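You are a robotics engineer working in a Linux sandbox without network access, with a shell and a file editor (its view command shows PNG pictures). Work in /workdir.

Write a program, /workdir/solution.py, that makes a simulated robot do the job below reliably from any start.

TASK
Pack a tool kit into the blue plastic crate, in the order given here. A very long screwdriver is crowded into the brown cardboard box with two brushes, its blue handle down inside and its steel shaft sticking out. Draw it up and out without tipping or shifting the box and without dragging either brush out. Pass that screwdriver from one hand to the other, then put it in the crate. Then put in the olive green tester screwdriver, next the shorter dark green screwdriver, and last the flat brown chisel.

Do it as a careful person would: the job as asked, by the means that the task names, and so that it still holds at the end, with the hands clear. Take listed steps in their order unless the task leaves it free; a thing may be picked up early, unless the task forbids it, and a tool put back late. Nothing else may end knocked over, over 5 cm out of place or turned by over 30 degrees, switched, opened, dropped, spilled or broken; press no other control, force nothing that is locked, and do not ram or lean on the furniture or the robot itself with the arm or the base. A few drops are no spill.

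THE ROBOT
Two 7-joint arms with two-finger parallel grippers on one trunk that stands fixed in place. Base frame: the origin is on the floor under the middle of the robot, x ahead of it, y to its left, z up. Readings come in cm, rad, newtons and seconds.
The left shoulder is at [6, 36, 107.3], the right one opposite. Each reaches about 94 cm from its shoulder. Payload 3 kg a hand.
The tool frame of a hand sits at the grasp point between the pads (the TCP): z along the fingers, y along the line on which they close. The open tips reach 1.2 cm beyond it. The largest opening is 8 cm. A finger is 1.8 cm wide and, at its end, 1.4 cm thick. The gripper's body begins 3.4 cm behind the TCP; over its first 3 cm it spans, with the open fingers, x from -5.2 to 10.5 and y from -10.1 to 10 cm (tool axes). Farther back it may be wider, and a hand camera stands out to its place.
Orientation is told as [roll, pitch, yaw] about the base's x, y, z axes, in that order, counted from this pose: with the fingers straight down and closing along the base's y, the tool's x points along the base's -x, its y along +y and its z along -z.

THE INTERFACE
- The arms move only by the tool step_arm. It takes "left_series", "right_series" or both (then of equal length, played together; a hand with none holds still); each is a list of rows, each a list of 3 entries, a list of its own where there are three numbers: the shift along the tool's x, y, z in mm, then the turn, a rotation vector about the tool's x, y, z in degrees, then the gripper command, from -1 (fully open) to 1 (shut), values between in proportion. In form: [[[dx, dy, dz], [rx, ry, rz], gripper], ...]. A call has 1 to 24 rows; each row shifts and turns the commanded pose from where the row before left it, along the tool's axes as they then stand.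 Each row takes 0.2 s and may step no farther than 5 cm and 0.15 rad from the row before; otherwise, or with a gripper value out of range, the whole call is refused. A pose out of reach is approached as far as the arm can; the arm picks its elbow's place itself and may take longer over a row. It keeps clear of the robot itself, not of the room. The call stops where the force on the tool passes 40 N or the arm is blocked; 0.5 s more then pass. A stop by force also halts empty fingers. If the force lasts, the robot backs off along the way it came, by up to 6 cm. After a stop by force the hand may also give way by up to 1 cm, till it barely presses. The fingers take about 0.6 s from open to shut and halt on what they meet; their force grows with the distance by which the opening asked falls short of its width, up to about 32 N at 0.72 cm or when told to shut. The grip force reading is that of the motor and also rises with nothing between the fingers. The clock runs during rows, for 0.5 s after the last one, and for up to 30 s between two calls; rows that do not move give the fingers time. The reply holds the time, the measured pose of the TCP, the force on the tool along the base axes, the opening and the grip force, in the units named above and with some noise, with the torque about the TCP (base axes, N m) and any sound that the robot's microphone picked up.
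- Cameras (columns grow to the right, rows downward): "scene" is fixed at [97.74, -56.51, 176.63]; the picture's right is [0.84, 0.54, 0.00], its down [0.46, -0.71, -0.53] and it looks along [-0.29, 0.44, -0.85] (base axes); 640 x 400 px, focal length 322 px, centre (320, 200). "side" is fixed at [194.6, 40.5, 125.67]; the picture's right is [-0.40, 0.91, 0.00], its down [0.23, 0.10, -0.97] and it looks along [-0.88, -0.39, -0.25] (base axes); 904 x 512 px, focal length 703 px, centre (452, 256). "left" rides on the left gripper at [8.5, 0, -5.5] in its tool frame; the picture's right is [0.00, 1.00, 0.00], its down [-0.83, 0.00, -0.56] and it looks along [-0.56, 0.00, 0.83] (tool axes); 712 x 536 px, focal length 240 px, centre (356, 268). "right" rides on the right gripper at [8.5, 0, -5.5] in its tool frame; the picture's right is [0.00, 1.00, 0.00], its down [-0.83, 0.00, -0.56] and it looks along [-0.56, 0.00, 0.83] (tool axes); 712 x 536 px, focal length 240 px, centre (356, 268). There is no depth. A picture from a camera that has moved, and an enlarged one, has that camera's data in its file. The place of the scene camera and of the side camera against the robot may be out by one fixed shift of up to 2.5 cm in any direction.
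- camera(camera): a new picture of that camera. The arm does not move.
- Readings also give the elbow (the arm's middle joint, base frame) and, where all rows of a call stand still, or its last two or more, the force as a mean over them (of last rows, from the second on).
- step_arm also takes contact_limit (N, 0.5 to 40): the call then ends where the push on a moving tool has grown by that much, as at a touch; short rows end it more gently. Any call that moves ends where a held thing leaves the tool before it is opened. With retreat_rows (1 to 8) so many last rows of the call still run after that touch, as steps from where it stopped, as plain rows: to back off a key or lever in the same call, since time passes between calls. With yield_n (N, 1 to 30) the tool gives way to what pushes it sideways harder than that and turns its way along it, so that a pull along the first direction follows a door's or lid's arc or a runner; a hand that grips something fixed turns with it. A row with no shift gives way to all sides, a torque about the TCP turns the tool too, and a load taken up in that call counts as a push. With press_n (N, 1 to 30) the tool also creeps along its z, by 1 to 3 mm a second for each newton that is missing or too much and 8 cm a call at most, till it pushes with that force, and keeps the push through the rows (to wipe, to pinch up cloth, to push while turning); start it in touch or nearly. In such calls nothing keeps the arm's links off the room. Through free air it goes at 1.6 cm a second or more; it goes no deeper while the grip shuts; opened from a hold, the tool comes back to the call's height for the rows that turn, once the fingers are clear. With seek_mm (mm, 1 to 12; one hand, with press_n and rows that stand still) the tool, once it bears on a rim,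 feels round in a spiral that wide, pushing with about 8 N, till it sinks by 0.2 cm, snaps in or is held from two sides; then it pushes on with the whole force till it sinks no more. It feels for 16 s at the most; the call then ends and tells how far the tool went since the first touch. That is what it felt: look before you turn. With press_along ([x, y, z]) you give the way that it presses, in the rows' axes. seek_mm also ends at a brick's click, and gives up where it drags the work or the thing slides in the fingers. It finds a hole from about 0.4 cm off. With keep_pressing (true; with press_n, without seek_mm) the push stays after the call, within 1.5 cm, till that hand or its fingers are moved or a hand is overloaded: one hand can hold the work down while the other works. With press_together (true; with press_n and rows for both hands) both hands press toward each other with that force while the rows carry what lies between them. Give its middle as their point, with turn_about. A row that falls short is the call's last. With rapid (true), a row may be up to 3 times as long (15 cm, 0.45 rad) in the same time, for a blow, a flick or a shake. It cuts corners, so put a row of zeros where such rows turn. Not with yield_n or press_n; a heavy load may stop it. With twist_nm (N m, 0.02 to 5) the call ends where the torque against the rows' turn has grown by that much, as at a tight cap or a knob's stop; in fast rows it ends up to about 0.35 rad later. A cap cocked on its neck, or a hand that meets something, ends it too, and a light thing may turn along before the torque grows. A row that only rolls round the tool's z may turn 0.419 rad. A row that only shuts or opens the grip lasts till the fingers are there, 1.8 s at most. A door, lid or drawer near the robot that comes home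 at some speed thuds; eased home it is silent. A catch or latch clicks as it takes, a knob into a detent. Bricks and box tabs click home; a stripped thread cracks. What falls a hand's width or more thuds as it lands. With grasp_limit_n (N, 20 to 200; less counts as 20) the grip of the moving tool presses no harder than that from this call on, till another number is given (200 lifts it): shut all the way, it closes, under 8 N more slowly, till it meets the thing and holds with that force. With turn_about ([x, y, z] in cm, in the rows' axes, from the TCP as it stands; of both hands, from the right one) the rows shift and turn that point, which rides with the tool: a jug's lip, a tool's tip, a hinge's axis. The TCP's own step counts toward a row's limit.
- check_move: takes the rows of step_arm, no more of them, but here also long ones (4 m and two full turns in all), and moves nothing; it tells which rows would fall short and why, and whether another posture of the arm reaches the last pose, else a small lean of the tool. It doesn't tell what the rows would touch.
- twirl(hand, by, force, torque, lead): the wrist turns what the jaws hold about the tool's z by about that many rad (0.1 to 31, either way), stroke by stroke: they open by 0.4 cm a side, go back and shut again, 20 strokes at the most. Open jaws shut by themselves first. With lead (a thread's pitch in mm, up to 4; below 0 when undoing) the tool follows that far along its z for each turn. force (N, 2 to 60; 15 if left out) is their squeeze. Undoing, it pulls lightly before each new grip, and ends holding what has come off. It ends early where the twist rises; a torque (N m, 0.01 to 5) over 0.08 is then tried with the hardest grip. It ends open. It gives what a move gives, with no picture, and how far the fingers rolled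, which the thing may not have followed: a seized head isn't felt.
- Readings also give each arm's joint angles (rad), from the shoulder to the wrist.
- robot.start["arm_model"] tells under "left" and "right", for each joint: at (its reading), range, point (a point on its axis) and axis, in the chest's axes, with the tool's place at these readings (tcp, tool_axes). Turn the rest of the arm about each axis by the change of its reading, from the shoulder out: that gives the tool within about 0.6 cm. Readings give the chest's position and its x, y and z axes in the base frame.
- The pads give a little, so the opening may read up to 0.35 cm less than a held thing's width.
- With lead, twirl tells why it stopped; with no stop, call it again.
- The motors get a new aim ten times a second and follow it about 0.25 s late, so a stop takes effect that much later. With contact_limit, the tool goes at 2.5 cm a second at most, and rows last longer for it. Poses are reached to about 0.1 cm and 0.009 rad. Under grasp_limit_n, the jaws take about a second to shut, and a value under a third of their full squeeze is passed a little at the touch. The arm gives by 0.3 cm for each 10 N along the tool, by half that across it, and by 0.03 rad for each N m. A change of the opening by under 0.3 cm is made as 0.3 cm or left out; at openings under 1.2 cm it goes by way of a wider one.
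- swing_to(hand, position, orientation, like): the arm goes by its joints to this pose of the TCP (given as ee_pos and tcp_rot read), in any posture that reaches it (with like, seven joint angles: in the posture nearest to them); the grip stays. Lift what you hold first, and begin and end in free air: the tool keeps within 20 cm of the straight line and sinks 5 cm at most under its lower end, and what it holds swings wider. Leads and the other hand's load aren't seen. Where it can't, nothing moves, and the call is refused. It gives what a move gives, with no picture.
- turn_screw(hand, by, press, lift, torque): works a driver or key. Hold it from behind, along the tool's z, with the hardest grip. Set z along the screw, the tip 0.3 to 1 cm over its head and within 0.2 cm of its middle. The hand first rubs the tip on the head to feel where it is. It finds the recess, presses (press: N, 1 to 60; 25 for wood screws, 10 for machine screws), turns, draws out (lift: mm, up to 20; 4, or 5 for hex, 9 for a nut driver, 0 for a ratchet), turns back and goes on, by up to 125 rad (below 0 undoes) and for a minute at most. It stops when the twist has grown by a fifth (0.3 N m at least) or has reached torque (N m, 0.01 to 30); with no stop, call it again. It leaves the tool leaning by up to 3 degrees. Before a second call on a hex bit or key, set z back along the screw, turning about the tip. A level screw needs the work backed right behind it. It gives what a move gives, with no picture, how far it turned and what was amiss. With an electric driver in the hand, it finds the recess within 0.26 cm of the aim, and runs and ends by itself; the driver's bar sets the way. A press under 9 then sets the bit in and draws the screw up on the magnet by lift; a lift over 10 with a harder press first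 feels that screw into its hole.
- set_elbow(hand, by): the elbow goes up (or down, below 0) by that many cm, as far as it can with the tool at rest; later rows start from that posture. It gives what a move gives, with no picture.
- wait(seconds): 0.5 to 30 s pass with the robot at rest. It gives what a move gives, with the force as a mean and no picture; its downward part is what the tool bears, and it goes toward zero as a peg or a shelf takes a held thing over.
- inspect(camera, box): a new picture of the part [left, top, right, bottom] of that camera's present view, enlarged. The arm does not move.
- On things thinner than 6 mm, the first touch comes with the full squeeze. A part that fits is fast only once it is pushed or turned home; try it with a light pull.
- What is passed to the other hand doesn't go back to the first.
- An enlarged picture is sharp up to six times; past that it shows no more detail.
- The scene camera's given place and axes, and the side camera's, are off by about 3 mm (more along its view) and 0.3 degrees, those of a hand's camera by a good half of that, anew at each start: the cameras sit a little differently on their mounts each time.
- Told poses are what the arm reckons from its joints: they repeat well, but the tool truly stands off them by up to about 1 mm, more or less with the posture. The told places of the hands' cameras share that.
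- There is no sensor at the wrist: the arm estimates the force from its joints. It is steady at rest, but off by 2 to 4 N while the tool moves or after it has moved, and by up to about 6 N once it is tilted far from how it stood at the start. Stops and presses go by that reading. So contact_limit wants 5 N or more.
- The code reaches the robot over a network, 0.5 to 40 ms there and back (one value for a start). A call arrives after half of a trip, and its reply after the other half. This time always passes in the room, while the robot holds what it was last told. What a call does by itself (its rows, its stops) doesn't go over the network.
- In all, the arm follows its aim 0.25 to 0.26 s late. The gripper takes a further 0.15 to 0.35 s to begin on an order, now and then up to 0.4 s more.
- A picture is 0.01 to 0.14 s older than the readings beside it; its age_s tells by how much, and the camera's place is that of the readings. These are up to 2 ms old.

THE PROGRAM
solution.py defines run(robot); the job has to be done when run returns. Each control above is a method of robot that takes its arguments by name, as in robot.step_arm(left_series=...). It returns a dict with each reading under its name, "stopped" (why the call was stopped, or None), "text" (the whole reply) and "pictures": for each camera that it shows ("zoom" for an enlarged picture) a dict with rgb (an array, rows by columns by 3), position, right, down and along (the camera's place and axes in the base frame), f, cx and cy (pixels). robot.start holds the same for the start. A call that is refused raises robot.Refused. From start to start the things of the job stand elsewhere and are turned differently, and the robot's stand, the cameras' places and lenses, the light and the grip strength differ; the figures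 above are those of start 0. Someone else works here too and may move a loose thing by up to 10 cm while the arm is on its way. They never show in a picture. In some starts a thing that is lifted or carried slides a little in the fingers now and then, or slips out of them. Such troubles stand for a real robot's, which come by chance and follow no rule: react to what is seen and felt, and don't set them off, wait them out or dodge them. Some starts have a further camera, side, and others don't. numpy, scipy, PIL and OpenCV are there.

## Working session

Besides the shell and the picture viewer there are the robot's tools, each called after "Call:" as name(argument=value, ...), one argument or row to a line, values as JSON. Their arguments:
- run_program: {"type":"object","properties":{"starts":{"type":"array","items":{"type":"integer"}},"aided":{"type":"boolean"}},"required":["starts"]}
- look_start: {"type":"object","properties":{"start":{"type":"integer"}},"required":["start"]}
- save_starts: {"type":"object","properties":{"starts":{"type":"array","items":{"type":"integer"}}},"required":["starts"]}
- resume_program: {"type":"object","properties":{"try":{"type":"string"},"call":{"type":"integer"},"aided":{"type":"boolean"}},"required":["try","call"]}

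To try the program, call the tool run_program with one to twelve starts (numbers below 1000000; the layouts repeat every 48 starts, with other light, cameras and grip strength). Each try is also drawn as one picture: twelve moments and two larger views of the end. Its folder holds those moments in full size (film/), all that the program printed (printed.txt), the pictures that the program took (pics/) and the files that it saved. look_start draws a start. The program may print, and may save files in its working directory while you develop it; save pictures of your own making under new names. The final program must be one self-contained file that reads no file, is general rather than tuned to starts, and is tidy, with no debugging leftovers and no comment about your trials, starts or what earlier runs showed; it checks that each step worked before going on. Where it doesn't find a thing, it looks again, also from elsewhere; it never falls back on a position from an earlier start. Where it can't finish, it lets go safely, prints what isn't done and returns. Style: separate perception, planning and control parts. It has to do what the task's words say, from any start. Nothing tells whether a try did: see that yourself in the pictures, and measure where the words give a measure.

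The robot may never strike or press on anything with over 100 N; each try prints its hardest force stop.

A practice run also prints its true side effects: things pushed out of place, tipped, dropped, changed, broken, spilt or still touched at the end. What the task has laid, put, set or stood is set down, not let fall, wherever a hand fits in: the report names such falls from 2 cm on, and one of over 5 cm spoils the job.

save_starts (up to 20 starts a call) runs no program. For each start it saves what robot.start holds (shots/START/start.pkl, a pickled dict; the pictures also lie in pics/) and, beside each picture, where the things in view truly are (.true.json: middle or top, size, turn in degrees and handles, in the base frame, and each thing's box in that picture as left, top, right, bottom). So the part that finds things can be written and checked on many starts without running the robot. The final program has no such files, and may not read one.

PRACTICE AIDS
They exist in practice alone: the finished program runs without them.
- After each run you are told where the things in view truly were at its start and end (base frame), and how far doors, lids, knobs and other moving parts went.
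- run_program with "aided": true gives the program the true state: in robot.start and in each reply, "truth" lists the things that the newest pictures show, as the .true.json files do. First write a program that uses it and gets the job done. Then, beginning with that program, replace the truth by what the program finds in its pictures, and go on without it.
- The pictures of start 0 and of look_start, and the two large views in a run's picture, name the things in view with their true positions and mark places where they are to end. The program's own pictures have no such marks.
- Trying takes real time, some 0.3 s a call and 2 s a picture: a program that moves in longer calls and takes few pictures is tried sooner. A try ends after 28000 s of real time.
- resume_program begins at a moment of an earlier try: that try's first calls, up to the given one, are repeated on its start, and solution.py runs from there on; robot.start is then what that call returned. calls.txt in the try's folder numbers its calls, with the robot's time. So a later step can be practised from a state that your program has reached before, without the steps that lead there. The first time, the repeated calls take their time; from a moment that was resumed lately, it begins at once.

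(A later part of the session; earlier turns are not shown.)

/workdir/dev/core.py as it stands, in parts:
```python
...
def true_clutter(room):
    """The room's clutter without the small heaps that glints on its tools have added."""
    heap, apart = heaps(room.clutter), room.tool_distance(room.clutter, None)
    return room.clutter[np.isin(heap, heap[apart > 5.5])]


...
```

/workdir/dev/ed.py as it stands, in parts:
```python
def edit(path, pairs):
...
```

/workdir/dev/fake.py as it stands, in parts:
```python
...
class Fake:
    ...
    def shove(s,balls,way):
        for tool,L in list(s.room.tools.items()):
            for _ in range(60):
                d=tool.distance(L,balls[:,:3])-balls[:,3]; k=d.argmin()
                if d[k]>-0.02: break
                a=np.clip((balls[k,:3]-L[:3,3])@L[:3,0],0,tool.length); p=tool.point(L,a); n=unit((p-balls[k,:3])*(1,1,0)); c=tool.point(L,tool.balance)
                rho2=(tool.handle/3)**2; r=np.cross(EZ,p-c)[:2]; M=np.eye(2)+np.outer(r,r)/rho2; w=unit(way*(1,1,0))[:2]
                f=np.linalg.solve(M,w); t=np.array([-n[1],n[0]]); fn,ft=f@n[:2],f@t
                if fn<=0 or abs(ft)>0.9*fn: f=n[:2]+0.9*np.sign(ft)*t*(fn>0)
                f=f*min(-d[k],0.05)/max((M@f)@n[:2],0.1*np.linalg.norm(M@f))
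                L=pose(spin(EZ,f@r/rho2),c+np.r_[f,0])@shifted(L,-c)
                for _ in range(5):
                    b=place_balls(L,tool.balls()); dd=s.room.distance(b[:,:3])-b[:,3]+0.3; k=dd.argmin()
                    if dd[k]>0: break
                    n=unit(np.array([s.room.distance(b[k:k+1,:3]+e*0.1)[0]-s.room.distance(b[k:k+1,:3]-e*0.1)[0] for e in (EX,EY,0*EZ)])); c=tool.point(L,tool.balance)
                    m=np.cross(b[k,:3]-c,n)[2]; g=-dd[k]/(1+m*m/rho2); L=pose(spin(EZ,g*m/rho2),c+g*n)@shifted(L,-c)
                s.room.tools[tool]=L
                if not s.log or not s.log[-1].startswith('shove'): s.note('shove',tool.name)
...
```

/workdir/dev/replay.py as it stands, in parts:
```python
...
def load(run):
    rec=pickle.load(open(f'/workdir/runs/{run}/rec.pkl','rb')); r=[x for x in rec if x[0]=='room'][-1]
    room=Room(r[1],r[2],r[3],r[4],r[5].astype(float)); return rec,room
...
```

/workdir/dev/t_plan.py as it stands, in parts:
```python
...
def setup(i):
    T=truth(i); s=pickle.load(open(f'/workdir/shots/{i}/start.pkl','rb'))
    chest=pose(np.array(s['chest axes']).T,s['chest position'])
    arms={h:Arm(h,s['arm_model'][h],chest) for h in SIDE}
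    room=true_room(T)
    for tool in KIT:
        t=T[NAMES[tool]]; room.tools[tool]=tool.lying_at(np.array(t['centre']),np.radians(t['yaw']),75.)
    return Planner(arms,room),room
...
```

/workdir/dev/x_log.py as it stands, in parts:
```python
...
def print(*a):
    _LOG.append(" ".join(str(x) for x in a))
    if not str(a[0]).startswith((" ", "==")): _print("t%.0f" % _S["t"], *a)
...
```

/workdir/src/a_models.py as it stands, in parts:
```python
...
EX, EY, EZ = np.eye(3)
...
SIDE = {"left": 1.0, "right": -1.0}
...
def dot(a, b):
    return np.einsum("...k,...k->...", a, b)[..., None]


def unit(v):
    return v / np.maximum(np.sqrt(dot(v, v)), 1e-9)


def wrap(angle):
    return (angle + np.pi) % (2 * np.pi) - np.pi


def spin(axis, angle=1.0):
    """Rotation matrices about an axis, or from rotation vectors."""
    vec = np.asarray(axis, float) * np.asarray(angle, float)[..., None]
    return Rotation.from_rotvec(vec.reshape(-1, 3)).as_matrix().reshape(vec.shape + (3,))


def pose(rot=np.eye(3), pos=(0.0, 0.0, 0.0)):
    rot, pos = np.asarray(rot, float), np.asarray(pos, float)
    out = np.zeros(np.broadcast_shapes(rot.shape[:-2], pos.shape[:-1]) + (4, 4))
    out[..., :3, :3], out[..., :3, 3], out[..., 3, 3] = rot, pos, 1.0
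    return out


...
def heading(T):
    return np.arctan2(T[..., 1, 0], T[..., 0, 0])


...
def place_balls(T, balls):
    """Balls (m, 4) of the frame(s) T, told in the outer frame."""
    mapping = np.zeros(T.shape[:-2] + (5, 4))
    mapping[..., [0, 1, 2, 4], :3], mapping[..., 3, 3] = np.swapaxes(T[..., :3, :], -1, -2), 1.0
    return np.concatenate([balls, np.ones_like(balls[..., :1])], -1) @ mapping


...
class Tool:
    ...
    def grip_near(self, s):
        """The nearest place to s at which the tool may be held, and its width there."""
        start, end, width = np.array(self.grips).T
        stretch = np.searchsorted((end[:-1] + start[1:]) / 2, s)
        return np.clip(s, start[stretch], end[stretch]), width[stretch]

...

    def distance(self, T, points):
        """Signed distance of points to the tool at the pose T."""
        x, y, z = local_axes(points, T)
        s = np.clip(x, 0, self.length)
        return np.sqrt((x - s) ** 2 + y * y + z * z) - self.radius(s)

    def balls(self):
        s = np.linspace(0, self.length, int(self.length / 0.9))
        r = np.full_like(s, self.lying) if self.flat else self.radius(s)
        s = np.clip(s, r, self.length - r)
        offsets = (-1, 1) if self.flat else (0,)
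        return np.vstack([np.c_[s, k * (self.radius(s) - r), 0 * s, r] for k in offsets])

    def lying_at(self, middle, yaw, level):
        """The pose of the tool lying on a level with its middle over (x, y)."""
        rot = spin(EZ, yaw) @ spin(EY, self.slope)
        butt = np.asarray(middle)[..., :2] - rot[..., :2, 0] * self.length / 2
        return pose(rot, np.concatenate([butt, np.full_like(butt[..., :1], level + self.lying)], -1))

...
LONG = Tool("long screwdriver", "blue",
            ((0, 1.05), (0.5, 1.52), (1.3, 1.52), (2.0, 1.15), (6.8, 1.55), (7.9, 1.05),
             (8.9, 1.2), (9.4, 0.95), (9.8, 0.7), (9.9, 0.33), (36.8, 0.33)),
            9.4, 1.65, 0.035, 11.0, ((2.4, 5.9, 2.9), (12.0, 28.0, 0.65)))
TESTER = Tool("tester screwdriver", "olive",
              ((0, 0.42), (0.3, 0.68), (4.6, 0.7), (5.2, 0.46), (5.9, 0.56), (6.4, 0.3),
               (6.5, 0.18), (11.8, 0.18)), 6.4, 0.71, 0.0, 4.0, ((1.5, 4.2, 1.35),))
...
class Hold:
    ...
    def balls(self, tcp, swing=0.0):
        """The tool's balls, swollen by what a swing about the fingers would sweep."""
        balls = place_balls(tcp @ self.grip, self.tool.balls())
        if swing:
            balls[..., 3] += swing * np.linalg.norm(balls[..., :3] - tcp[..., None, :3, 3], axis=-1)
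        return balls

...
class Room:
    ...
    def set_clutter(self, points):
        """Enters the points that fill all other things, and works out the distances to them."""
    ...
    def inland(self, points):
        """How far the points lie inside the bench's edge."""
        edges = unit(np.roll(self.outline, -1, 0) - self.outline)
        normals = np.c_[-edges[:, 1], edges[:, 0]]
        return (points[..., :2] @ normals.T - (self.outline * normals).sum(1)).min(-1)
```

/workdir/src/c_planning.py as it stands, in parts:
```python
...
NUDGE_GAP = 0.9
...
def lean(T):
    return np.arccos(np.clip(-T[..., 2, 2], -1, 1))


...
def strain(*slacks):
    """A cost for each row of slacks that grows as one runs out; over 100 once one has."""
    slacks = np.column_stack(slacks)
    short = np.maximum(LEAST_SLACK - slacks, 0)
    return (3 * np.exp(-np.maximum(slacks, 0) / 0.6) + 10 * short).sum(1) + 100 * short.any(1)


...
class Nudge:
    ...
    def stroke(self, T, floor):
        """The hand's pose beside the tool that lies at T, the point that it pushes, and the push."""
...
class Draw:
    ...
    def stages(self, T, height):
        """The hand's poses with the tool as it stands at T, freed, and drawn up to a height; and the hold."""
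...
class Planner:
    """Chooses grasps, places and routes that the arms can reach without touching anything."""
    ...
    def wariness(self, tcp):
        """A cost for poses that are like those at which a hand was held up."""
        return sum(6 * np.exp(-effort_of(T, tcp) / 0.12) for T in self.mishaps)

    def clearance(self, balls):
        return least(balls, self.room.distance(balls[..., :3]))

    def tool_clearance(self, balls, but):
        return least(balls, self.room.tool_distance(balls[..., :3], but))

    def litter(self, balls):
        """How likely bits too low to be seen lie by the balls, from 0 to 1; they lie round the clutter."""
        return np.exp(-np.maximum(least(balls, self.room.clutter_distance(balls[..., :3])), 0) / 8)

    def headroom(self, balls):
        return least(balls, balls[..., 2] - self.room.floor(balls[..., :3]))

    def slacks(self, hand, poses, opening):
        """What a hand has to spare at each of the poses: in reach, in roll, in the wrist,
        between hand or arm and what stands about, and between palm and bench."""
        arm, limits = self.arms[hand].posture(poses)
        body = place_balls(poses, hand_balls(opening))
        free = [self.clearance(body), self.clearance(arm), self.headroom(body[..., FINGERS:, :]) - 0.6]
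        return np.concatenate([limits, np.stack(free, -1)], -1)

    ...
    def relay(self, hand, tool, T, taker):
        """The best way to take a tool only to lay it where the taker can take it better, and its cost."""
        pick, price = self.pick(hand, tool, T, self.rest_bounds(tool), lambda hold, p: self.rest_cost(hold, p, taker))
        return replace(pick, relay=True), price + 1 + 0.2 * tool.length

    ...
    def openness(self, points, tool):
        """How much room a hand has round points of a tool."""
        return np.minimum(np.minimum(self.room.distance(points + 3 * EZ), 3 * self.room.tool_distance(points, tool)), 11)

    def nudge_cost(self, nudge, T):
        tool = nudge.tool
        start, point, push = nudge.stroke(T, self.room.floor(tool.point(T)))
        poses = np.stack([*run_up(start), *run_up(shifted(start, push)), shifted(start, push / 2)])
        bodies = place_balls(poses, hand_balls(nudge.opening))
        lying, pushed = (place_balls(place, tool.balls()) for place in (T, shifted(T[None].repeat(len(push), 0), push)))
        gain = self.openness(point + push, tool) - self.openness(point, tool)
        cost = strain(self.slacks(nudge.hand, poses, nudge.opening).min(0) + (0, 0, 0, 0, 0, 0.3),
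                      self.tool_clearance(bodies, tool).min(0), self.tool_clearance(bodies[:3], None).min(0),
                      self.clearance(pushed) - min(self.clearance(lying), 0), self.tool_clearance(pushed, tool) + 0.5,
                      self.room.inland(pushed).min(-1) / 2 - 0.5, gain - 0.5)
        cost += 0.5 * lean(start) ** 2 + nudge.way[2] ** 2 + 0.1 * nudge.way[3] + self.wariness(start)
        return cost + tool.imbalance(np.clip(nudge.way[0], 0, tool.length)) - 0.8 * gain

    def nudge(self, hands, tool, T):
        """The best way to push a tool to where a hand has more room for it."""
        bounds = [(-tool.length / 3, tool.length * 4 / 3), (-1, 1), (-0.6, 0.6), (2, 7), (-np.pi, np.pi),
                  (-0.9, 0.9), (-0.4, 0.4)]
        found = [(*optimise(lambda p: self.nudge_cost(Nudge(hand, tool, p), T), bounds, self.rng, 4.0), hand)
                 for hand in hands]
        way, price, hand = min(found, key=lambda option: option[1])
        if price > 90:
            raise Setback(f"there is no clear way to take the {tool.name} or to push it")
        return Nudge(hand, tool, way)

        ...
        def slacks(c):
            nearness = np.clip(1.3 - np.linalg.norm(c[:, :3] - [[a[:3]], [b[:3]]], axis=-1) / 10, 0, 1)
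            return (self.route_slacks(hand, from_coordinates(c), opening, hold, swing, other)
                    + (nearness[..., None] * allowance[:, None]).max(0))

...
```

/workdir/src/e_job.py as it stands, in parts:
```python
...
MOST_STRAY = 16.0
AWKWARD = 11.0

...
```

```bash
cd /workdir; grep -v "^    #" runs/036_start20/log.txt | cut -c1-200 | head -70; cat dev/x_log.py
```

```text
  room level 75.08 crate [70.05 30.61] 1.5 box (array([ 83.25, -26.  ]), 101) 22657 8s
  sight long screwdriver [ 71.92 -30.59  76.09] -90 s0.73 e0.78 v0.63 | [ 71.82 -30.13  76.09] -90 s0.71 e0.77 v1.00 | [ 71.81 -30.13  76.09] -90 s0.71 e0.77 v1.00 true ([71.7, -30.6, 76.1], -90.0, 2)
  sight tester screwdriver [58.67  0.48 75.79] -142 s0.70 e0.75 v1.00 | [58.7   0.82 75.79] -142 s0.68 e0.77 v1.00 | [62.99  4.24 75.79] 39 s0.37 e0.64 v1.00 true ([58.6, 0.6, 75.7], -142.0, 0) 0.2s
  sight short screwdriver [ 50.37 -16.02  75.84] 136 s0.78 e0.81 v0.73 | [ 50.29 -15.71  75.84] 136 s0.55 e0.68 v1.00 | [ 53.55 -18.99  75.84] -45 s0.40 e0.62 v1.00 true ([50.2, -15.9, 75.8], 136.0, 0
  sight chisel [ 47.6  -37.66  75.63] 103 s0.56 e0.58 v1.00 | [ 44.26 -33.8   75.63] 90 s0.08 e0.40 v1.00 | [ 83.57 -48.83  75.63] 155 s0.04 e0.37 v1.00 true ([47.3, -37.9, 75.5], -77.0, 1) 3.7s
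== fetch long screwdriver
  plan take the long screwdriver [21.74 -0.31  0.74 -0.17 72.24  1.61 23.02 -0.75  0.68  0.2   0.31] cost 19.8 1.6s
  plan take the long screwdriver [  2.7    0.24  -0.52  -0.    60.17 -11.8    0.51   0.05   0.02   0.  ] cost 3.3 1.4s
  plan take the long screwdriver [  3.16   0.57  -0.49   0.    63.75 -11.98  -1.75   0.07  -0.04   0.  ] cost 2.9 1.2s
  plan nudge right [ 4.63  0.66  0.15  6.73 -3.1   0.37  0.04] 11.3s
  route left 1 0.1s
  route right 1 0.1s
  again long screwdriver [ 71.79 -30.4   76.09] -90 s0.79 e0.79 v0.72 expected [ 71.92 -30.59  76.09] true ([71.7, -30.6, 76.1], -90.0, 2) 0.0s
  last long screwdriver [ 71.98 -30.17  76.01] -90 s0.74 e0.82 v0.59 expected [ 71.79 -30.4   76.01] true ([71.7, -30.6, 76.1], -90.0, 2)
== push
== fetch long screwdriver
  plan look [ 60.64   7.99 123.08  -1.25  -0.17] cost 5.8 0.1s
  plan look [ 70.88 -26.79 103.56   1.56   0.56] cost 0.9 0.1s
  route right 1 0.0s
  sight long screwdriver [ 72.04 -30.44  76.09] -60 s0.66 e0.71 v1.00 | [ 72.05 -30.47  76.09] -60 s0.66 e0.71 v1.00 | [58.68 -6.58 76.09] 118 s0.33 e0.48 v0.69 true ([71.8, -30.4, 76.0], -60.0, 23) 0
  plan take the long screwdriver [ 2.4   0.93 -0.39 -0.2  62.85  3.02 20.45 -0.26  0.17 -0.79  0.54] cost 27.7 1.3s
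  plan take the long screwdriver [  7.23  -0.48  -0.2    0.    63.64 -10.47  -1.75  -0.06   0.01   0.  ] cost 1.1 1.1s
  plan take the long screwdriver [ 6.24 -0.45 -0.05  0.   61.78 -7.58  0.49  0.01  0.01  0.  ] cost 1.0 1.0s
  route right 2 0.0s
  again long screwdriver [ 72.08 -30.26  76.09] -60 s0.63 e0.63 v1.00 expected [ 72.04 -30.44  76.09] true ([71.8, -30.4, 76.0], -60.0, 23) 0.0s
  last long screwdriver [ 72.47 -30.04  76.08] -58 s0.40 e0.52 v0.59 expected [ 72.08 -30.26  76.08] true ([71.8, -30.4, 76.0], -60.0, 23)
== lay_nearer
  plan lay the long screwdriver on the bench [62.99 -8.5   0.46  0.04  0.01  0.  ] cost 1.1 0.6s
  route right 4 1.2s
== fetch long screwdriver
  plan take the long screwdriver [21.84 -0.12 -0.02 -0.08 64.39  4.79 24.03  0.02  0.71 -0.65  0.41] cost 8.0 1.5s
  route right 1 0.0s
  again long screwdriver [74.12 -3.1  76.08] 25 s0.47 e0.52 v0.48 expected [74.19 -2.97 76.08] true ([74.2, -3.0, 76.0], 26.0, 23) 0.0s
  last long screwdriver [74.11 -3.07 76.11] 26 s0.51 e0.51 v0.35 expected [74.12 -3.1  76.11] true ([74.2, -3.0, 76.0], 26.0, 23)
== hand_over
  plan pass the long screwdriver [59.78  0.84 22.53  0.21  0.83 -0.88  0.22] cost 5.2 1.0s
  route right 1 0.0s
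  route left 1 0.1s
  held long screwdriver expected [66.89  2.35 97.56] seen [66.94  2.37 97.55] 11 s0.63 e0.72 v0.72 turn 1.1 true ([67.0, 2.4, 97.4], 11.0, 70) 0.1s
  route left 1 0.0s
== stow
  crate moved False 0.0s match 0.76 [('box', [83.7, -26.5, 82.5]), ('plastic crate', [70.0, 30.7, 83.5])]
  plan lay the long screwdriver in the crate [-11.05  -2.86   0.47   0.02   0.01  -1.12] cost 1.6 0.3s
  plan look [ 78.25 -11.78 108.15   1.74  -0.9 ] cost 0.7 0.2s
  route right 1 0.0s
  route left 2 0.2s
  crate moved False 0.0s match 0.77 [('box', [83.7, -26.5, 82.5]), ('plastic crate', [70.0, 30.7, 83.5])]
  held long screwdriver expected [ 70.06  33.41 101.54] seen [ 70.08  33.42 101.49] 28 s0.74 e0.76 v0.90 turn 0.1 true ([70.1, 33.5, 101.6], 28.0, 121) 0.1s
  again long screwdriver [70.25 33.26 77.31] 28 s0.64 e0.64 v0.84 expected [70.   33.45 77.31] true ([70.1, 33.5, 77.2], 28.0, 112) 0.0s
  crate moved False 0.0s match 0.77 [('box', [83.7, -26.5, 82.5]), ('plastic crate', [70.0, 30.7, 83.5])]
The long screwdriver is in the crate.
== fetch tester screwdriver
  plan take the tester screwdriver [ 2.88  0.99  0.1  -0.    6.69 -1.75  0.76 -0.07 -0.09 -1.22] cost 0.3 0.7s
  route right 1 0.0s
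  route left 2 0.1s
  again tester screwdriver [58.78  0.41 75.82] -141 s0.81 e0.81 v1.00 expected [58.67  0.48 75.82] true ([58.6, 0.6, 75.7], -142.0, 0) 0.0s
  last tester screwdriver [58.76  0.43 75.79] -142 s0.46 e0.69 v1.00 expected [58.78  0.41 75.79] true ([58.6, 0.6, 75.7], -142.0, 0)
== stow
  crate moved False 0.0s match 0.77 [('box', [83.7, -26.5, 82.5]), ('plastic crate', [70.0, 30.7, 83.5])]
  plan lay the tester screwdriver in the crate [ 7.85 -1.07 -2.47  0.03 -0.05 -3.25] cost 0.6 0.2s
  route left 2 0.4s
  crate moved False 0.0s match 0.72 [('box', [83.7, -26.5, 82.5]), ('plastic crate', [70.0, 30.7, 83.5])]
  again tester screwdriver [75.93 27.29 76.99] -140 s0.72 e0.72 v1.00 expected [75.52 27.61 76.99] true ([75.7, 27.4, 76.9], -140.0, 23) 0.0s
  crate moved False 0.0s match 0.72 [('box', [83.7, -26.5, 82.5]), ('plastic crate', [70.0, 30.7, 83.5])]
The tester screwdriver is in the crate.
== fetch short screwdriver
  plan take the short screwdriver [ 1.83 -0.81 -0.05 -0.   -0.94 -2.97 -1.88  0.01 -0.04 -0.65] cost 0.6 0.7s
  route left 3 0.1s
  again short screwdriver [ 50.38 -15.84  75.84] 136 s0.66 e0.66 v1.00 expected [ 50.37 -16.02  75.84] true ([50.2, -15.9, 75.8], 136.0, 0) 0.0s
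  last short screwdriver [ 50.39 -15.84  75.8 ] 136 s0.56 e0.58 v1.00 expected [ 50.38 -15.84  75.8 ] true ([50.2, -15.9, 75.8], 136.0, 0)
import pickle as _pk, time as _tm, functools as _ft, traceback as _tb
np.set_printoptions(precision=2, suppress=True, linewidth=200)
_print = print
_LOG = []
def print(*a):
    _LOG.append(" ".join(str(x) for x in a))
    if not str(a[0]).startswith((" ", "==")): _print("t%.0f" % _S["t"], *a)
_S = {"n": 0, "rec": [], "truth": None}
class _Proxy:
    def __init__(s, r): s._r = r; s.start = r.start; _S["truth"] = r.start.get("truth"); _S["t"] = r.start["t"]
    def __getattr__(s, name):
        f = getattr(s._r, name)
        if name == "Refused": return f
        def call(**kw):
            r = f(**kw); _S["n"] += 1
            if r.get("truth"): _S["truth"] = r["truth"]
            if "t" in r: _S["t"] = r["t"]
            if name == "step_arm":
                for h in SIDE:
                    if h + "_series" in kw:
                        print("    #%d t%.0f %s %dr%s" % (_S["n"], r["t"], h[0], len(kw[h + "_series"]), " c" if "contact_limit" in kw else ""),
                              r[h + "_ee_pos"], np.round(r[h + "_tcp_rot"], 2), "w", r[h + "_gripper_width"], "F", r[h + "_ft_force"], (r["stopped"] or "")[:110],
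                              [l[:200] for l in r["text"].splitlines() if "sound" in l.lower() or "heard" in l.lower() or "out of reach" in l] or "")
                        if "contact_limit" not in kw and hasattr(_S.get("rig"), "arms") and len(kw[h + "_series"]) > 3:
                            T = pose(Rotation.from_euler("xyz", r[h + "_tcp_rot"]).as_matrix() @ FINGERS_DOWN, r[h + "_ee_pos"])
                            _S["rec"].append(("posture", h, T, r[h + "_joint angles"], r[h + "_elbow"]))
            elif name in ("camera", "inspect"): print("    #%d %s" % (_S["n"], name), kw)
            else: print("    #%d %s" % (_S["n"], name), kw, r["stopped"])
            return r
        return call
def _slim(v):
    return dict(eye=v.eye, matrix=v.matrix, focal=v.focal, rgb=cv2.imencode(".png", v.rgb)[1], clear=np.packbits(v.clear > 0), cast=getattr(v, "cast", 0))
_vi = View.__init__
def _vinit(self, picture, cast=0.0): _vi(self, picture, cast); self.cast = cast
View.__init__ = _vinit
def _true(tool):
    for t in _S["truth"] or []:
        n = t["name"]
        if (n == "screwdriver" and tool is (LONG if t["size"][0] > 20 else SHORT)) or (n == "tester screwdriver" and tool is TESTER) or (n == "cold chisel" and tool is CHISEL):
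            return t["centre"], t["yaw"], t["tilt"]
def _wrap(owner, name, after=None):
    f = owner[name] if isinstance(owner, dict) else getattr(owner, name)
    @_ft.wraps(f)
    def g(*a, **k):
        t0 = _tm.process_time()
        if after is None: print("==", name, *[x.name for x in a if isinstance(x, Tool)])
        out = f(*a, **k)
        if after: after(out, _tm.process_time() - t0, *a, **k)
        return out
    if isinstance(owner, dict): owner[name] = g
    else: setattr(owner, name, g)
def _desc(tool, s): return "%s %.0f s%.2f e%.2f v%.2f" % (tool.point(s.pose), np.degrees(heading(s.pose)), s.score, s.edges, s.shown)
def _a_sight(out, dt, views, room, tool, centre, span, expected=None):
    print("  sight", tool.name, " | ".join(_desc(tool, s) for s in out[:3]), "true", _true(tool), "%.1fs" % dt)
    _S["rec"].append(("sight", [_slim(v) for v in views], dict(level=room.level, crate=room.crate.copy(), tools={t.name: T.copy() for t, T in room.tools.items()}), tool.name, centre, span, expected, _true(tool)))
def _a_again(out, dt, view, room, tool, T):
    print("  again", tool.name, " | ".join(_desc(tool, s) for s in out[:3]), "expected", tool.point(T), "true", _true(tool), "%.1fs" % dt)
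    _S["rec"].append(("again", [_slim(view)], dict(level=room.level, crate=room.crate.copy(), tools={t.name: T.copy() for t, T in room.tools.items()}), tool.name, T, _true(tool)))
_wrap(globals(), "sight_again", _a_again)
def _a_held(out, dt, view, hold, tcp, *a):
    views = [view]
    if out is not None: print("  held", hold.tool.name, "expected", hold.tool.point(tcp @ hold.grip), "seen", _desc(hold.tool, out), "turn %.1f" % np.degrees(gap(out.pose, tcp @ hold.grip)[1]), "true", _true(hold.tool), "%.1fs" % dt)
    _S["rec"].append(("held", [_slim(v) for v in views], hold.hand, hold.tool.name, hold.grip.copy(), tcp, _true(hold.tool)))
_ll = Job.last_look
def _last_look(self, hand, tool, T):
    f = globals()["fit_lying"]
    def g(view, mask, room, tool, T):
        out = f(view, mask, room, tool, T)
        print("  last", tool.name, _desc(tool, out), "expected", tool.point(T), "true", _true(tool))
        _S["rec"].append(("last", [_slim(view)], dict(level=room.level, crate=room.crate.copy(), tools={t.name: T.copy() for t, T in room.tools.items()}), tool.name, T, _true(tool)))
        return out
    globals()["fit_lying"] = g
    try: return _ll(self, hand, tool, T)
    finally: globals()["fit_lying"] = f
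Job.last_look = _last_look
def _a_room(room, dt, *a):
    print("  room level %.2f crate" % room.level, room.crate[:2, 3], "%.1f" % np.degrees(heading(room.crate)), "box", None if room.box is None else (room.box[:2, 3], round(np.degrees(heading(room.box)))), len(room.clutter), "%.0fs" % dt)
    _S["rec"].append(("room", room.level, room.outline, room.crate.copy(), None if room.box is None else room.box.copy(), room.clutter.astype(np.float32)))
_wrap(globals(), "sight_tool", _a_sight); _wrap(globals(), "sight_held", _a_held); _wrap(globals(), "build_room", _a_room)
def _a_stand(out, dt, views, room, tool, T):
    print("  standing", _desc(tool, out), "axis", out.pose[:3, 0], "true", _true(tool), "%.1fs" % dt)
    if _S.get("stood") is not views[0]: _S["rec"].append(("standing", [_slim(v) for v in views], T, _true(tool)))
    _S["stood"] = views[0]
_wrap(globals(), "fit_standing", _a_stand)
def _a_same(out, dt, view, earlier, points):
    pixels = view.project(points); pixels = pixels[sample(view.clear * earlier.clear, pixels) > 0.99]
    print("  unchanged", out, len(pixels), len(pixels) > 5 and np.corrcoef([sample(v.log, pixels).ravel() for v in (view, earlier)])[0, 1])
_wrap(globals(), "unchanged", _a_same)
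for _n in ("fetch", "draw_out", "push", "untangle", "hand_over", "stow", "lay_nearer", "recover", "finish"): _wrap(Job, _n)
_wrap(Planner, "search", lambda out, dt, s, c, b, what, *h: print("  plan", what, out[0], "cost %.1f %.1fs" % (out[1], dt)))
_wrap(Planner, "nudge", lambda out, dt, *a: print("  plan nudge", out.hand, out.way, "%.1fs" % dt))
_wrap(Planner, "route", lambda out, dt, s, hand, *a: print("  route", hand, len(out), "%.1fs" % dt))
def _a_moved(out, dt, job):
    print("  crate moved", out, "%.1fs" % dt, "match %.2f" % _S.get("match", -1), [(t["name"], t.get("centre")) for t in _S["truth"] or [] if t["name"] in ("box", "plastic crate")])
_wrap(Job, "crate_moved", _a_moved); _wrap(globals(), "crate_match", lambda out, dt, *a: _S.update(match=out))
_wrap(Rig, "__init__", lambda out, dt, s, r: _S.update(rig=s))
_run = run
def run(robot):
    try: _run(_Proxy(robot))
    except Exception: print(_tb.format_exc())
    _pk.dump(_S["rec"], open("rec.pkl", "wb"))
    open("log.txt", "w").write("\n".join(_LOG) + "\n")
```

View /workdir/runs/036_start20/film.png

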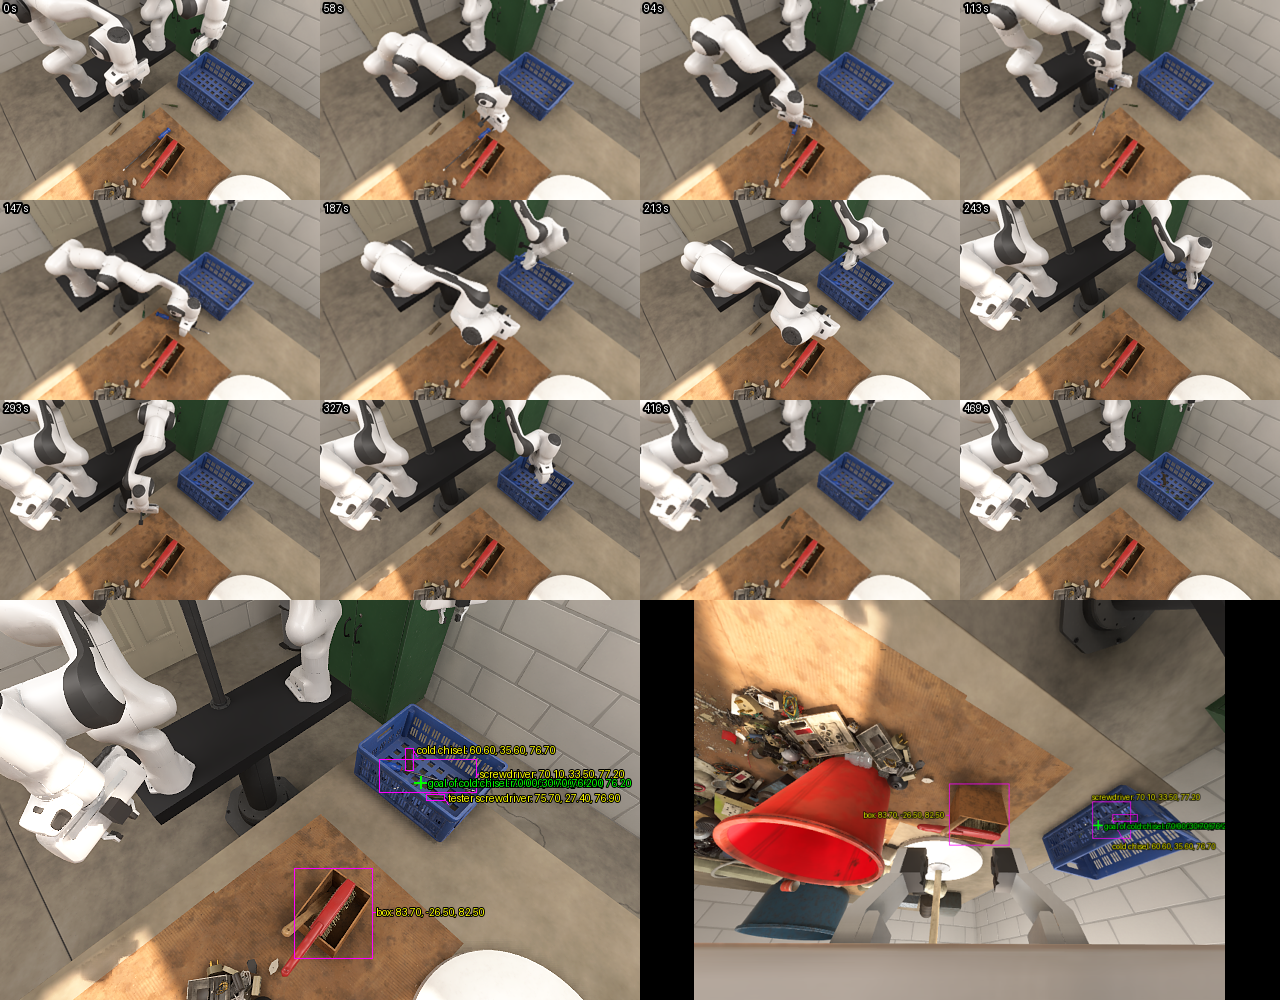

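```bash
cd /workdir; for s in 43 91 18 114 36 40 42; do echo "--- $s"; grep -v "^    #" runs/036_start$s/log.txt | grep -B4 -A11 "plan nudge" | grep -E "plan take|plan nudge|  sight|  last|^--" | sed -E 's/ \|.* true/ true/; s/screwdriver//; s/ +/ /g' | cut -c1-150; done
```

```text
--- 43
 sight tester [51.54 -3.14 75.97] 53 s0.68 e0.75 v1.00 true ([51.7, -2.9, 75.7], 53.0, 0) 0.1s
 sight short [ 61.63 -11.31 76.02] -12 s0.71 e0.75 v1.00 true ([61.6, -11.5, 75.8], -11.0, 0) 0.1s
 sight chisel [ 55.03 -31.14 75.81] 9 s0.50 e0.52 v1.00 true ([55.3, -30.9, 75.5], 10.0, 1) 3.7s
 plan nudge right [ 3.84 0.13 -0.41 2.34 0.74 -0.35 -0.06] 11.8s
 last long [ 73.17 -26.14 75.97] -85 s0.56 e0.63 v0.67 expected [ 71.35 -25.65 75.97] true ([73.1, -25.5, 76.0], -84.0, 16)
 sight long [ 73.73 -24.62 76.26] -70 s0.72 e0.78 v0.86 true ([74.1, -24.6, 76.0], -70.0, 23) 0.1s
 plan take the long [ 7.61 -0.44 -0.23 0.01 74.11 -4.24 23.44 2.86 -0.9 0.55 0.75] cost 8.6 1.4s
--- 91
 sight tester [52.06 -2.85 75.58] 53 s0.61 e0.72 v1.00 true ([51.7, -2.9, 75.7], 53.0, 0) 0.2s
 sight short [ 62.01 -11.46 75.63] -12 s0.69 e0.73 v1.00 true ([61.6, -11.5, 75.8], -11.0, 0) 0.1s
 sight chisel [ 55.66 -30.85 75.42] 9 s0.46 e0.48 v1.00 true ([55.3, -30.9, 75.5], 10.0, 1) 3.7s
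 plan nudge left [ 2.54 0.31 0.09 2. 0.66 -0.14 -0.1 ] 11.3s
 last long [ 71.42 -25.68 76.02] -90 s0.56 e0.65 v0.69 expected [ 71.65 -25.66 76.02] true ([71.7, -25.6, 76.1], -90.0, 2)
 sight long [ 74.42 -24.81 75.87] -73 s0.64 e0.71 v0.96 true ([74.0, -25.2, 76.0], -73.0, 23) 0.1s
 plan take the long [ 27.18 0.62 0.42 -0. 47.97 -17.31 16.87 -1.24 0.02 -0.6 0.54] cost 20.1 1.7s
 plan take the long [ 2.96 -0.07 -0.03 -0.07 52.98 -9.3 -1.08 0.01 0.05 0. ] cost 12.1 1.2s
 plan take the long [ 2.4 0.31 -0.16 -0.01 46.67 25.04 -1.61 0.04 -0.01 0. ] cost 7.7 1.1s
 plan nudge right [ 5.88 0.73 0.35 7. 0.25 -0.17 -0.04] 10.5s
 last long [ 74.11 -25.55 75.98] -73 s0.63 e0.68 v0.73 expected [ 74.16 -25.53 75.98] true ([74.0, -25.2, 76.0], -73.0, 23)
 sight long [ 71.51 -28.16 75.87] -59 s0.70 e0.76 v0.88 true ([71.3, -28.2, 76.0], -59.0, 23) 0.1s
 plan take the long [26.43 0.24 0.34 0. 55.26 22. 26. -1.72 0.21 -0.13 0.45] cost 16.5 1.5s
--- 18
 sight chisel [ 59.3 -25.13 76.02] 164 s0.56 e0.59 v1.00 true ([59.4, -25.0, 75.5], 164.0, 1) 3.4s
 plan take the long [ 27.35 -0.52 0.54 -0.01 60.67 -11.41 24.66 -1.34 -0.2 0.88 0.26] cost 17.7 1.5s
 plan take the long [ 26.2 0.58 0.1 0.09 67.25 -29.7 1.65 -0.05 -0.04 0. ] cost 16.8 1.3s
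 plan nudge right [20.92 0.68 0.21 4.83 3.14 -0.44 0.1 ] 12.9s
 last long [ 82.08 -30.43 75.89] -86 s0.00 e0.48 v0.86 expected [ 81.71 -30.45 75.89] true ([81.9, -30.3, 76.0], -86.0, 68)
 sight long true ([78.1, -30.1, 76.0], -104.0, 68) 0.0s
--
 sight long [ 78.06 -30.19 76.47] -104 s0.62 e0.68 v0.91 true ([78.1, -30.1, 76.0], -104.0, 68) 0.1s
 plan take the long [24.9 1. 0.14 0.01 60.45 17.74 24.04 -1. 0.45 -0.36 0.1 ] cost 12.5 2.0s
 plan take the long [22.52 0.9 0.35 -0. 71.01 -7.37 -0.75 -0.04 0.03 0. ] cost 11.4 1.3s
 plan nudge right [14.37 0.25 0.43 2.91 0.16 0.71 -0.03] 10.2s
 last long [ 78.37 -29.93 75.88] -104 s0.59 e0.69 v0.66 expected [ 78.04 -30.57 75.88] true ([78.1, -30.1, 76.0], -104.0, 68)
 sight long [ 75.05 -29.32 76.47] -119 s0.60 e0.66 v0.85 true ([75.0, -29.1, 76.0], -119.0, 68) 0.1s
 plan take the long [ 23.52 0.06 0.04 0.21 63.49 -18.52 26. 0. 0.73 -0.67 0.52] cost 14.9 1.5s
 plan take the long [19.99 -1. 0.3 -0. 57.82 5.87 1.56 -0.05 0.02 0. ] cost 4.5 1.1s
 plan nudge right [12.61 0.4 0.37 5.07 0.28 0.76 -0.2 ] 10.4s
 last long [ 75.28 -29.13 75.89] -119 s0.65 e0.72 v0.68 expected [ 75.1 -29.24 75.89] true ([75.0, -29.1, 76.0], -119.0, 68)
 sight long [ 70.23 -25.89 76.47] -141 s0.66 e0.72 v0.81 true ([69.8, -25.8, 76.0], -141.0, 68) 0.1s
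 plan take the long [26.81 0.7 0.06 0. 57.75 2.07 20.5 -1.24 0.28 -0.44 0.1 ] cost 17.7 1.6s
 plan take the long [17.94 0.74 0.05 -0. 69.61 -6.07 -0.87 -0.03 -0. 0. ] cost 5.7 1.2s
--- 114
 sight chisel [ 59.31 -25. 75.69] 164 s0.53 e0.54 v1.00 true ([59.4, -25.0, 75.5], 164.0, 1) 3.1s
 plan take the long [ 24.15 0.87 0.41 -0. 65.55 -11.3 17.62 -1.88 -0.42 0.49 0.03] cost 14.4 1.6s
 plan take the long [24.55 0.76 0.16 -0.02 55.55 -9.25 -1.56 -0.04 0.02 0. ] cost 12.9 1.3s
 plan nudge right [18.62 0.43 -0.36 4.55 3.12 -0.51 0.06] 12.1s
 last long [ 82.25 -29.98 76.03] -85 s0.00 e0.47 v0.80 expected [ 82.03 -29.99 76.03] true ([81.9, -30.3, 76.0], -86.0, 68)
 sight long true ([77.1, -29.6, 76.0], -109.0, 68) 0.0s
--- 36
 sight chisel [ 52.6 -22.92 74.99] 178 s0.64 e0.66 v1.00 true ([52.6, -22.8, 75.5], 178.0, 1) 3.7s
 plan take the long [27.96 0.95 0.25 0. 59.77 -6.4 14.87 -1.96 0.05 -0.29 0.46] cost 25.8 6.2s
 plan take the long [ 25.32 1. 0.44 -0.04 63.72 -26.68 -1.05 0.1 0.01 0. ] cost 18.6 1.4s
 plan nudge right [19.06 0.24 0.57 6.92 -0.19 0.75 -0.12] 11.4s
 last long [ 75.87 -21.97 75.89] -83 s0.50 e0.66 v0.67 expected [ 75.93 -21.91 75.89] true ([76.0, -22.4, 76.0], -83.0, 112)
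 sight long [ 71.74 -22.13 75.45] -104 s0.65 e0.73 v1.00 true ([71.7, -22.4, 76.0], -104.0, 112) 0.1s
 plan take the long [ 22.25 -0.27 0.52 -0. 54.46 -12.69 15.6 -1.56 -0.8 0.84 0.13] cost 8.4 1.5s
--- 40
 plan nudge right [-1.4 1. 0.46 6.69 -1.76 -0.55 -0.39] 9.9s
 last tester [54.59 23.77 75.72] 92 s0.00 e0.65 v0.41 expected [54.57 23.44 75.72] true ([54.3, 23.3, 75.7], 94.0, 0)
 sight tester [54.59 26.51 75.71] 86 s0.63 e0.68 v1.00 true ([54.5, 26.4, 75.7], 86.0, 23) 0.1s
 plan nudge right [-1.31 1. 0.6 7. -1.64 -0.49 -0.38] 9.7s
 last tester [55.11 27.14 75.72] 88 s0.09 e0.50 v0.46 expected [54.66 26.57 75.72] true ([54.5, 26.4, 75.7], 86.0, 23)
 sight tester [55.24 28.95 75.71] 75 s0.71 e0.74 v0.98 true ([55.2, 28.9, 75.7], 74.0, 23) 0.1s
 plan nudge right [-2.21 0.08 0.6 6.97 -1.45 -0.48 -0.35] 9.3s
 last tester [55.75 29.47 75.69] 79 s0.00 e0.50 v0.55 expected [55.26 28.99 75.69] true ([55.2, 28.9, 75.7], 74.0, 23)
 sight tester [55.52 32.27 75.71] 72 s0.68 e0.73 v0.87 true ([55.5, 32.3, 75.7], 70.0, 23) 0.1s
 plan nudge right [ 0.03 -0.38 -0.25 4. -1.42 -0.54 -0.24] 10.0s
 last tester [56. 32.44 75.65] 69 s0.00 e0.64 v0.66 expected [55.56 32.3 75.65] true ([55.5, 32.3, 75.7], 70.0, 23)
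 sight tester [53.6 33.64 75.71] 51 s0.69 e0.75 v0.95 true ([53.6, 33.6, 75.7], 50.0, 23) 0.1s
 plan take the tester [ 1.52 -0.49 0.03 -0.54 1.81 -1.35 -0.36 -0.1 0.05 1.4 ] cost 12.7 2.7s
 plan take the tester [ 1.51 -0.86 0.03 -0.58 57.21 -19.35 -0.16 0.06 -0. 0. ] cost 11.2 1.0s
 plan take the tester [ 2.01 -0.06 -0.17 -0.49 68.6 -8.18 -0.21 0.07 0.04 0. ] cost 6.1 1.0s
--- 42
 plan nudge right [ 6.42 0.7 0.06 5.65 1.92 -0.49 0.35] 10.0s
 last tester [69.49 2.83 75.75] -8 s0.69 e0.78 v0.87 expected [69.5 2.72 75.75] true ([69.5, 2.7, 75.7], -9.0, 0)
 sight tester [67.83 -0.99 75.75] -59 s0.66 e0.70 v1.00 true ([67.8, -0.9, 75.7], -59.0, 23) 0.1s
 plan take the tester [ 3.66 -1. 0.67 -0.71 8.41 -1.65 -2.18 -0.04 -0.36 -3.96] cost 10.5 0.7s
```

```bash
cd /workdir; cat > /tmp/e.py <<'EOF'
from ed import edit
edit('a_models.py',[
('''    def distance(self, T, points):
        """Signed distance of points to the tool at the pose T."""
''','''    def pushed(self, T, point, push):
        """The pose of the lying tool once a point of it has been pushed; it pivots where it rubs most."""
        arm = point - self.point(T, 0.7 * self.balance)
        turn = np.cross(arm, push)[..., 2] / ((0.42 * self.handle) ** 2 + dot(arm, arm)[..., 0])
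        return pose(spin(EZ, np.arctan(turn)), point + push) @ pose(T[:3, :3], T[:3, 3] - point)

    def distance(self, T, points):
        """Signed distance of points to the tool at the pose T."""
'''),
])
edit('c_planning.py',[
('''        lying, pushed = (place_balls(place''','''    def nudge(self, hands''','''        stages = np.stack([tool.pushed(T, point, (push - NUDGE_GAP * unit(push)) * k) for k in (0, 0.5, 1)])
        lying, halfway, pushed = place_balls(stages, tool.balls())
        swept = np.concatenate([halfway, pushed], -2)
        places = tool.grip_near(tool.balance * np.array([[0.4], [1.1], [1.5], [1.9]]))[0]
        before, after = (self.openness(tool.point(stage, places), tool) for stage in stages[::2])
        gain = (after - before).max(0)
        cost = strain(self.slacks(nudge.hand, poses, nudge.opening).min(0) + (0, 0, 0, 0, 0, 0.3),
                      self.tool_clearance(bodies, tool).min(0), self.tool_clearance(bodies[:3], None).min(0),
                      self.clearance(swept) - np.minimum(self.clearance(lying) - 1, 0),
                      self.tool_clearance(swept, tool) + 0.5, self.room.inland(swept).min(-1) / 2 - 0.5, gain - 0.5)
        cost += 0.5 * lean(start) ** 2 + nudge.way[2] ** 2 + self.wariness(start) + self.sweep(lying, pushed)
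        return cost - 0.4 * (gain + (after - before).mean(0))

'''),
('''    def headroom(self, balls):
''','''    def sweep(self, before, after):
        """A cost for dragging balls over the bench toward the clutter, where bits may lie in their way."""
        near, nearer = (self.litter(balls[..., None, :]) for balls in (before, after))
        lengths = np.linalg.norm(after - before, axis=-1)
        return (lengths * (0.05 + np.maximum(3 * nearer - 2 * near, 0.3 * near))).max(-1)

    def headroom(self, balls):
'''),
])
edit('e_job.py',[('AWKWARD = 11.0','AWKWARD = 16.0')])
EOF
dev/py /tmp/e.py; grep -n "def nudge_cost" -A26 src/c_planning.py; python3 dev/build.py x_log.py
sed -i 's/rho2=(tool.handle\/3)\*\*2/rho2=(tool.handle*0.45)**2/; s/n=unit((p-balls\[k,:3\])\*(1,1,0)); c=tool.point(L,tool.balance)/n=unit((p-balls[k,:3])*(1,1,0)); c=tool.point(L,0.7*tool.balance)/' dev/fake.py
cat > dev/t_n.py <<'EOF'
import sys,time; from replay import *
from t_plan import setup,desc
np.set_printoptions(precision=2,suppress=True,linewidth=200)
for st in sys.argv[1:]:
    rec,room=load('036_start'+st); P0,room0=setup(int(st)%48); tool=TESTER if st in('40','42') else LONG
    room.tools={t:t.lying_at(t.point(T),heading(T),room.level) for t,T in room0.tools.items()}
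    room.set_clutter(true_clutter(room))
    if tool is TESTER: del room.tools[LONG]
    P=Planner(P0.arms,room); T=room.tools[tool]
    for k in range(3):
        t0=time.time()
        try: n=P.nudge(SIDE,tool,T)
        except Setback as e: print(st,e); break
        start,point,push=n.stroke(T,room.level); X=tool.pushed(T,point,push-NUDGE_GAP*unit(push))
        c=P.nudge_cost(replace(n,way=n.way[:,None]),T)[0]
        sw=P.sweep(place_balls(T,tool.balls()),place_balls(X,tool.balls()))
        room.tools[tool]=X; pr=[]
        for h in SIDE:
            try: p,price=P.relay(h,tool,X,'right' if tool is LONG else 'left'); pr.append('%s s%.0f skew%.2f %.1f'%(h,p.way[0],p.way[3],price))
            except Setback: pass
        print(st,n.hand,n.way,'cost %.1f sweep %.1f'%(c,sw),'tip',tool.point(T,tool.length)[:2],'->',tool.point(X,tool.length)[:2],'turn %.0f'%np.degrees(wrap(heading(X)-heading(T))),pr,flush=True)
        T=X
        if any(float(p.split()[-1])<16 for p in pr): break
EOF
export OMP_NUM_THREADS=1 OPENBLAS_NUM_THREADS=1; (dev/py dev/t_n.py 43 91 20 42 > /tmp/fa.txt 2>&1 & dev/py dev/t_n.py 18 36 40 > /tmp/fb.txt 2>&1; wait); cat /tmp/fa.txt /tmp/fb.txt
```

```text
309:    def nudge_cost(self, nudge, T):
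310-        tool = nudge.tool
311-        start, point, push = nudge.stroke(T, self.room.floor(tool.point(T)))
312-        poses = np.stack([*run_up(start), *run_up(shifted(start, push)), shifted(start, push / 2)])
313-        bodies = place_balls(poses, hand_balls(nudge.opening))
314-        stages = np.stack([tool.pushed(T, point, (push - NUDGE_GAP * unit(push)) * k) for k in (0, 0.5, 1)])
315-        lying, halfway, pushed = place_balls(stages, tool.balls())
316-        swept = np.concatenate([halfway, pushed], -2)
317-        places = tool.grip_near(tool.balance * np.array([[0.4], [1.1], [1.5], [1.9]]))[0]
318-        before, after = (self.openness(tool.point(stage, places), tool) for stage in stages[::2])
319-        gain = (after - before).max(0)
320-        cost = strain(self.slacks(nudge.hand, poses, nudge.opening).min(0) + (0, 0, 0, 0, 0, 0.3),
321-                      self.tool_clearance(bodies, tool).min(0), self.tool_clearance(bodies[:3], None).min(0),
322-                      self.clearance(swept) - np.minimum(self.clearance(lying) - 1, 0),
323-                      self.tool_clearance(swept, tool) + 0.5, self.room.inland(swept).min(-1) / 2 - 0.5, gain - 0.5)
324-        cost += 0.5 * lean(start) ** 2 + nudge.way[2] ** 2 + self.wariness(start) + self.sweep(lying, pushed)
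325-        return cost - 0.4 * (gain + (after - before).mean(0))
326-
327-    def nudge(self, hands, tool, T):
328-        """The best way to push a tool to where a hand has more room for it."""
329-        bounds = [(-tool.length / 3, tool.length * 4 / 3), (-1, 1), (-0.6, 0.6), (2, 7), (-np.pi, np.pi),
330-                  (-0.9, 0.9), (-0.4, 0.4)]
331-        found = [(*optimise(lambda p: self.nudge_cost(Nudge(hand, tool, p), T), bounds, self.rng, 4.0), hand)
332-                 for hand in hands]
333-        way, price, hand = min(found, key=lambda option: option[1])
334-        if price > 90:
335-            raise Setback(f"there is no clear way to take the {tool.name} or to push it")
2328 lines
43 right [33.56  0.13  0.15  6.23  2.79 -0.3   0.13] cost 0.7 sweep 1.4 tip [ 71.7  -43.99] -> [ 64.81 -44.86] turn -13 ['right s28 skew-0.00 30.1']
43 right [36.45  0.11  0.21  6.17  3.09  0.12  0.2 ] cost 1.0 sweep 1.0 tip [ 64.81 -44.86] -> [ 58.58 -44.75] turn -12 ['right s26 skew0.00 21.7']
43 right [36.8   0.38  0.55  3.92  3.07  0.16  0.29] cost 2.1 sweep 0.7 tip [ 58.58 -44.75] -> [ 54.69 -45.23] turn -6 ['right s27 skew0.22 31.3']
91 right [34.89  0.83  0.17  6.73 -3.13 -0.06  0.1 ] cost 0.6 sweep 1.3 tip [ 71.7  -43.99] -> [ 64.62 -45.06] turn -13 ['right s25 skew0.00 23.8']
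91 right [36.49  0.17  0.24  6.55  0.12  0.26 -0.18] cost 0.7 sweep 1.0 tip [ 64.62 -45.06] -> [ 58.01 -45.08] turn -12 ['right s25 skew0.02 18.9']
91 right [36.73  0.06  0.6   3.85  3.1   0.2   0.33] cost 2.0 sweep 0.9 tip [ 58.01 -45.08] -> [ 54.2  -45.66] turn -6 ['right s23 skew0.08 18.3']
20 right [28.79  0.36  0.08  7.    0.03  0.39 -0.08] cost -0.4 sweep 1.7 tip [ 71.7  -48.99] -> [ 62.29 -49.18] turn -18 ['left s2 skew0.23 31.1', 'right s19 skew0.00 10.8']
42 left [ 2.28  0.79 -0.16  6.97 -1.43  0.46 -0.02] cost -2.1 sweep 0.4 tip [75.33  1.78] -> [72.87 -0.64] turn 26 ['left s2 skew-0.00 3.7', 'right s2 skew-0.00 3.8']
18 right [36.55  0.79  0.31  6.66 -3.14  0.29  0.07] cost 1.4 sweep 1.4 tip [ 83.18 -48.64] -> [ 76.94 -51.09] turn -12 ['right s21 skew-0.00 15.2']
36 right [28.04  0.51 -0.05  6.92  3.14 -0.3   0.09] cost 0.4 sweep 1.8 tip [ 78.24 -40.65] -> [ 68.58 -41.02] turn -18 ['right s23 skew0.00 14.0']
40 right [-1.11  0.69  0.41  6.99 -1.84 -0.4  -0.08] cost 3.0 sweep 0.2 tip [53.89 29.19] -> [55.48 32.62] turn -17 []
40 right [ 2.74 -0.05 -0.5   4.13 -1.44 -0.55 -0.4 ] cost 2.5 sweep 0.2 tip [55.48 32.62] -> [52.66 35.33] turn -2 ['left s2 skew-0.90 20.2', 'right s4 skew-0.76 15.2']
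```

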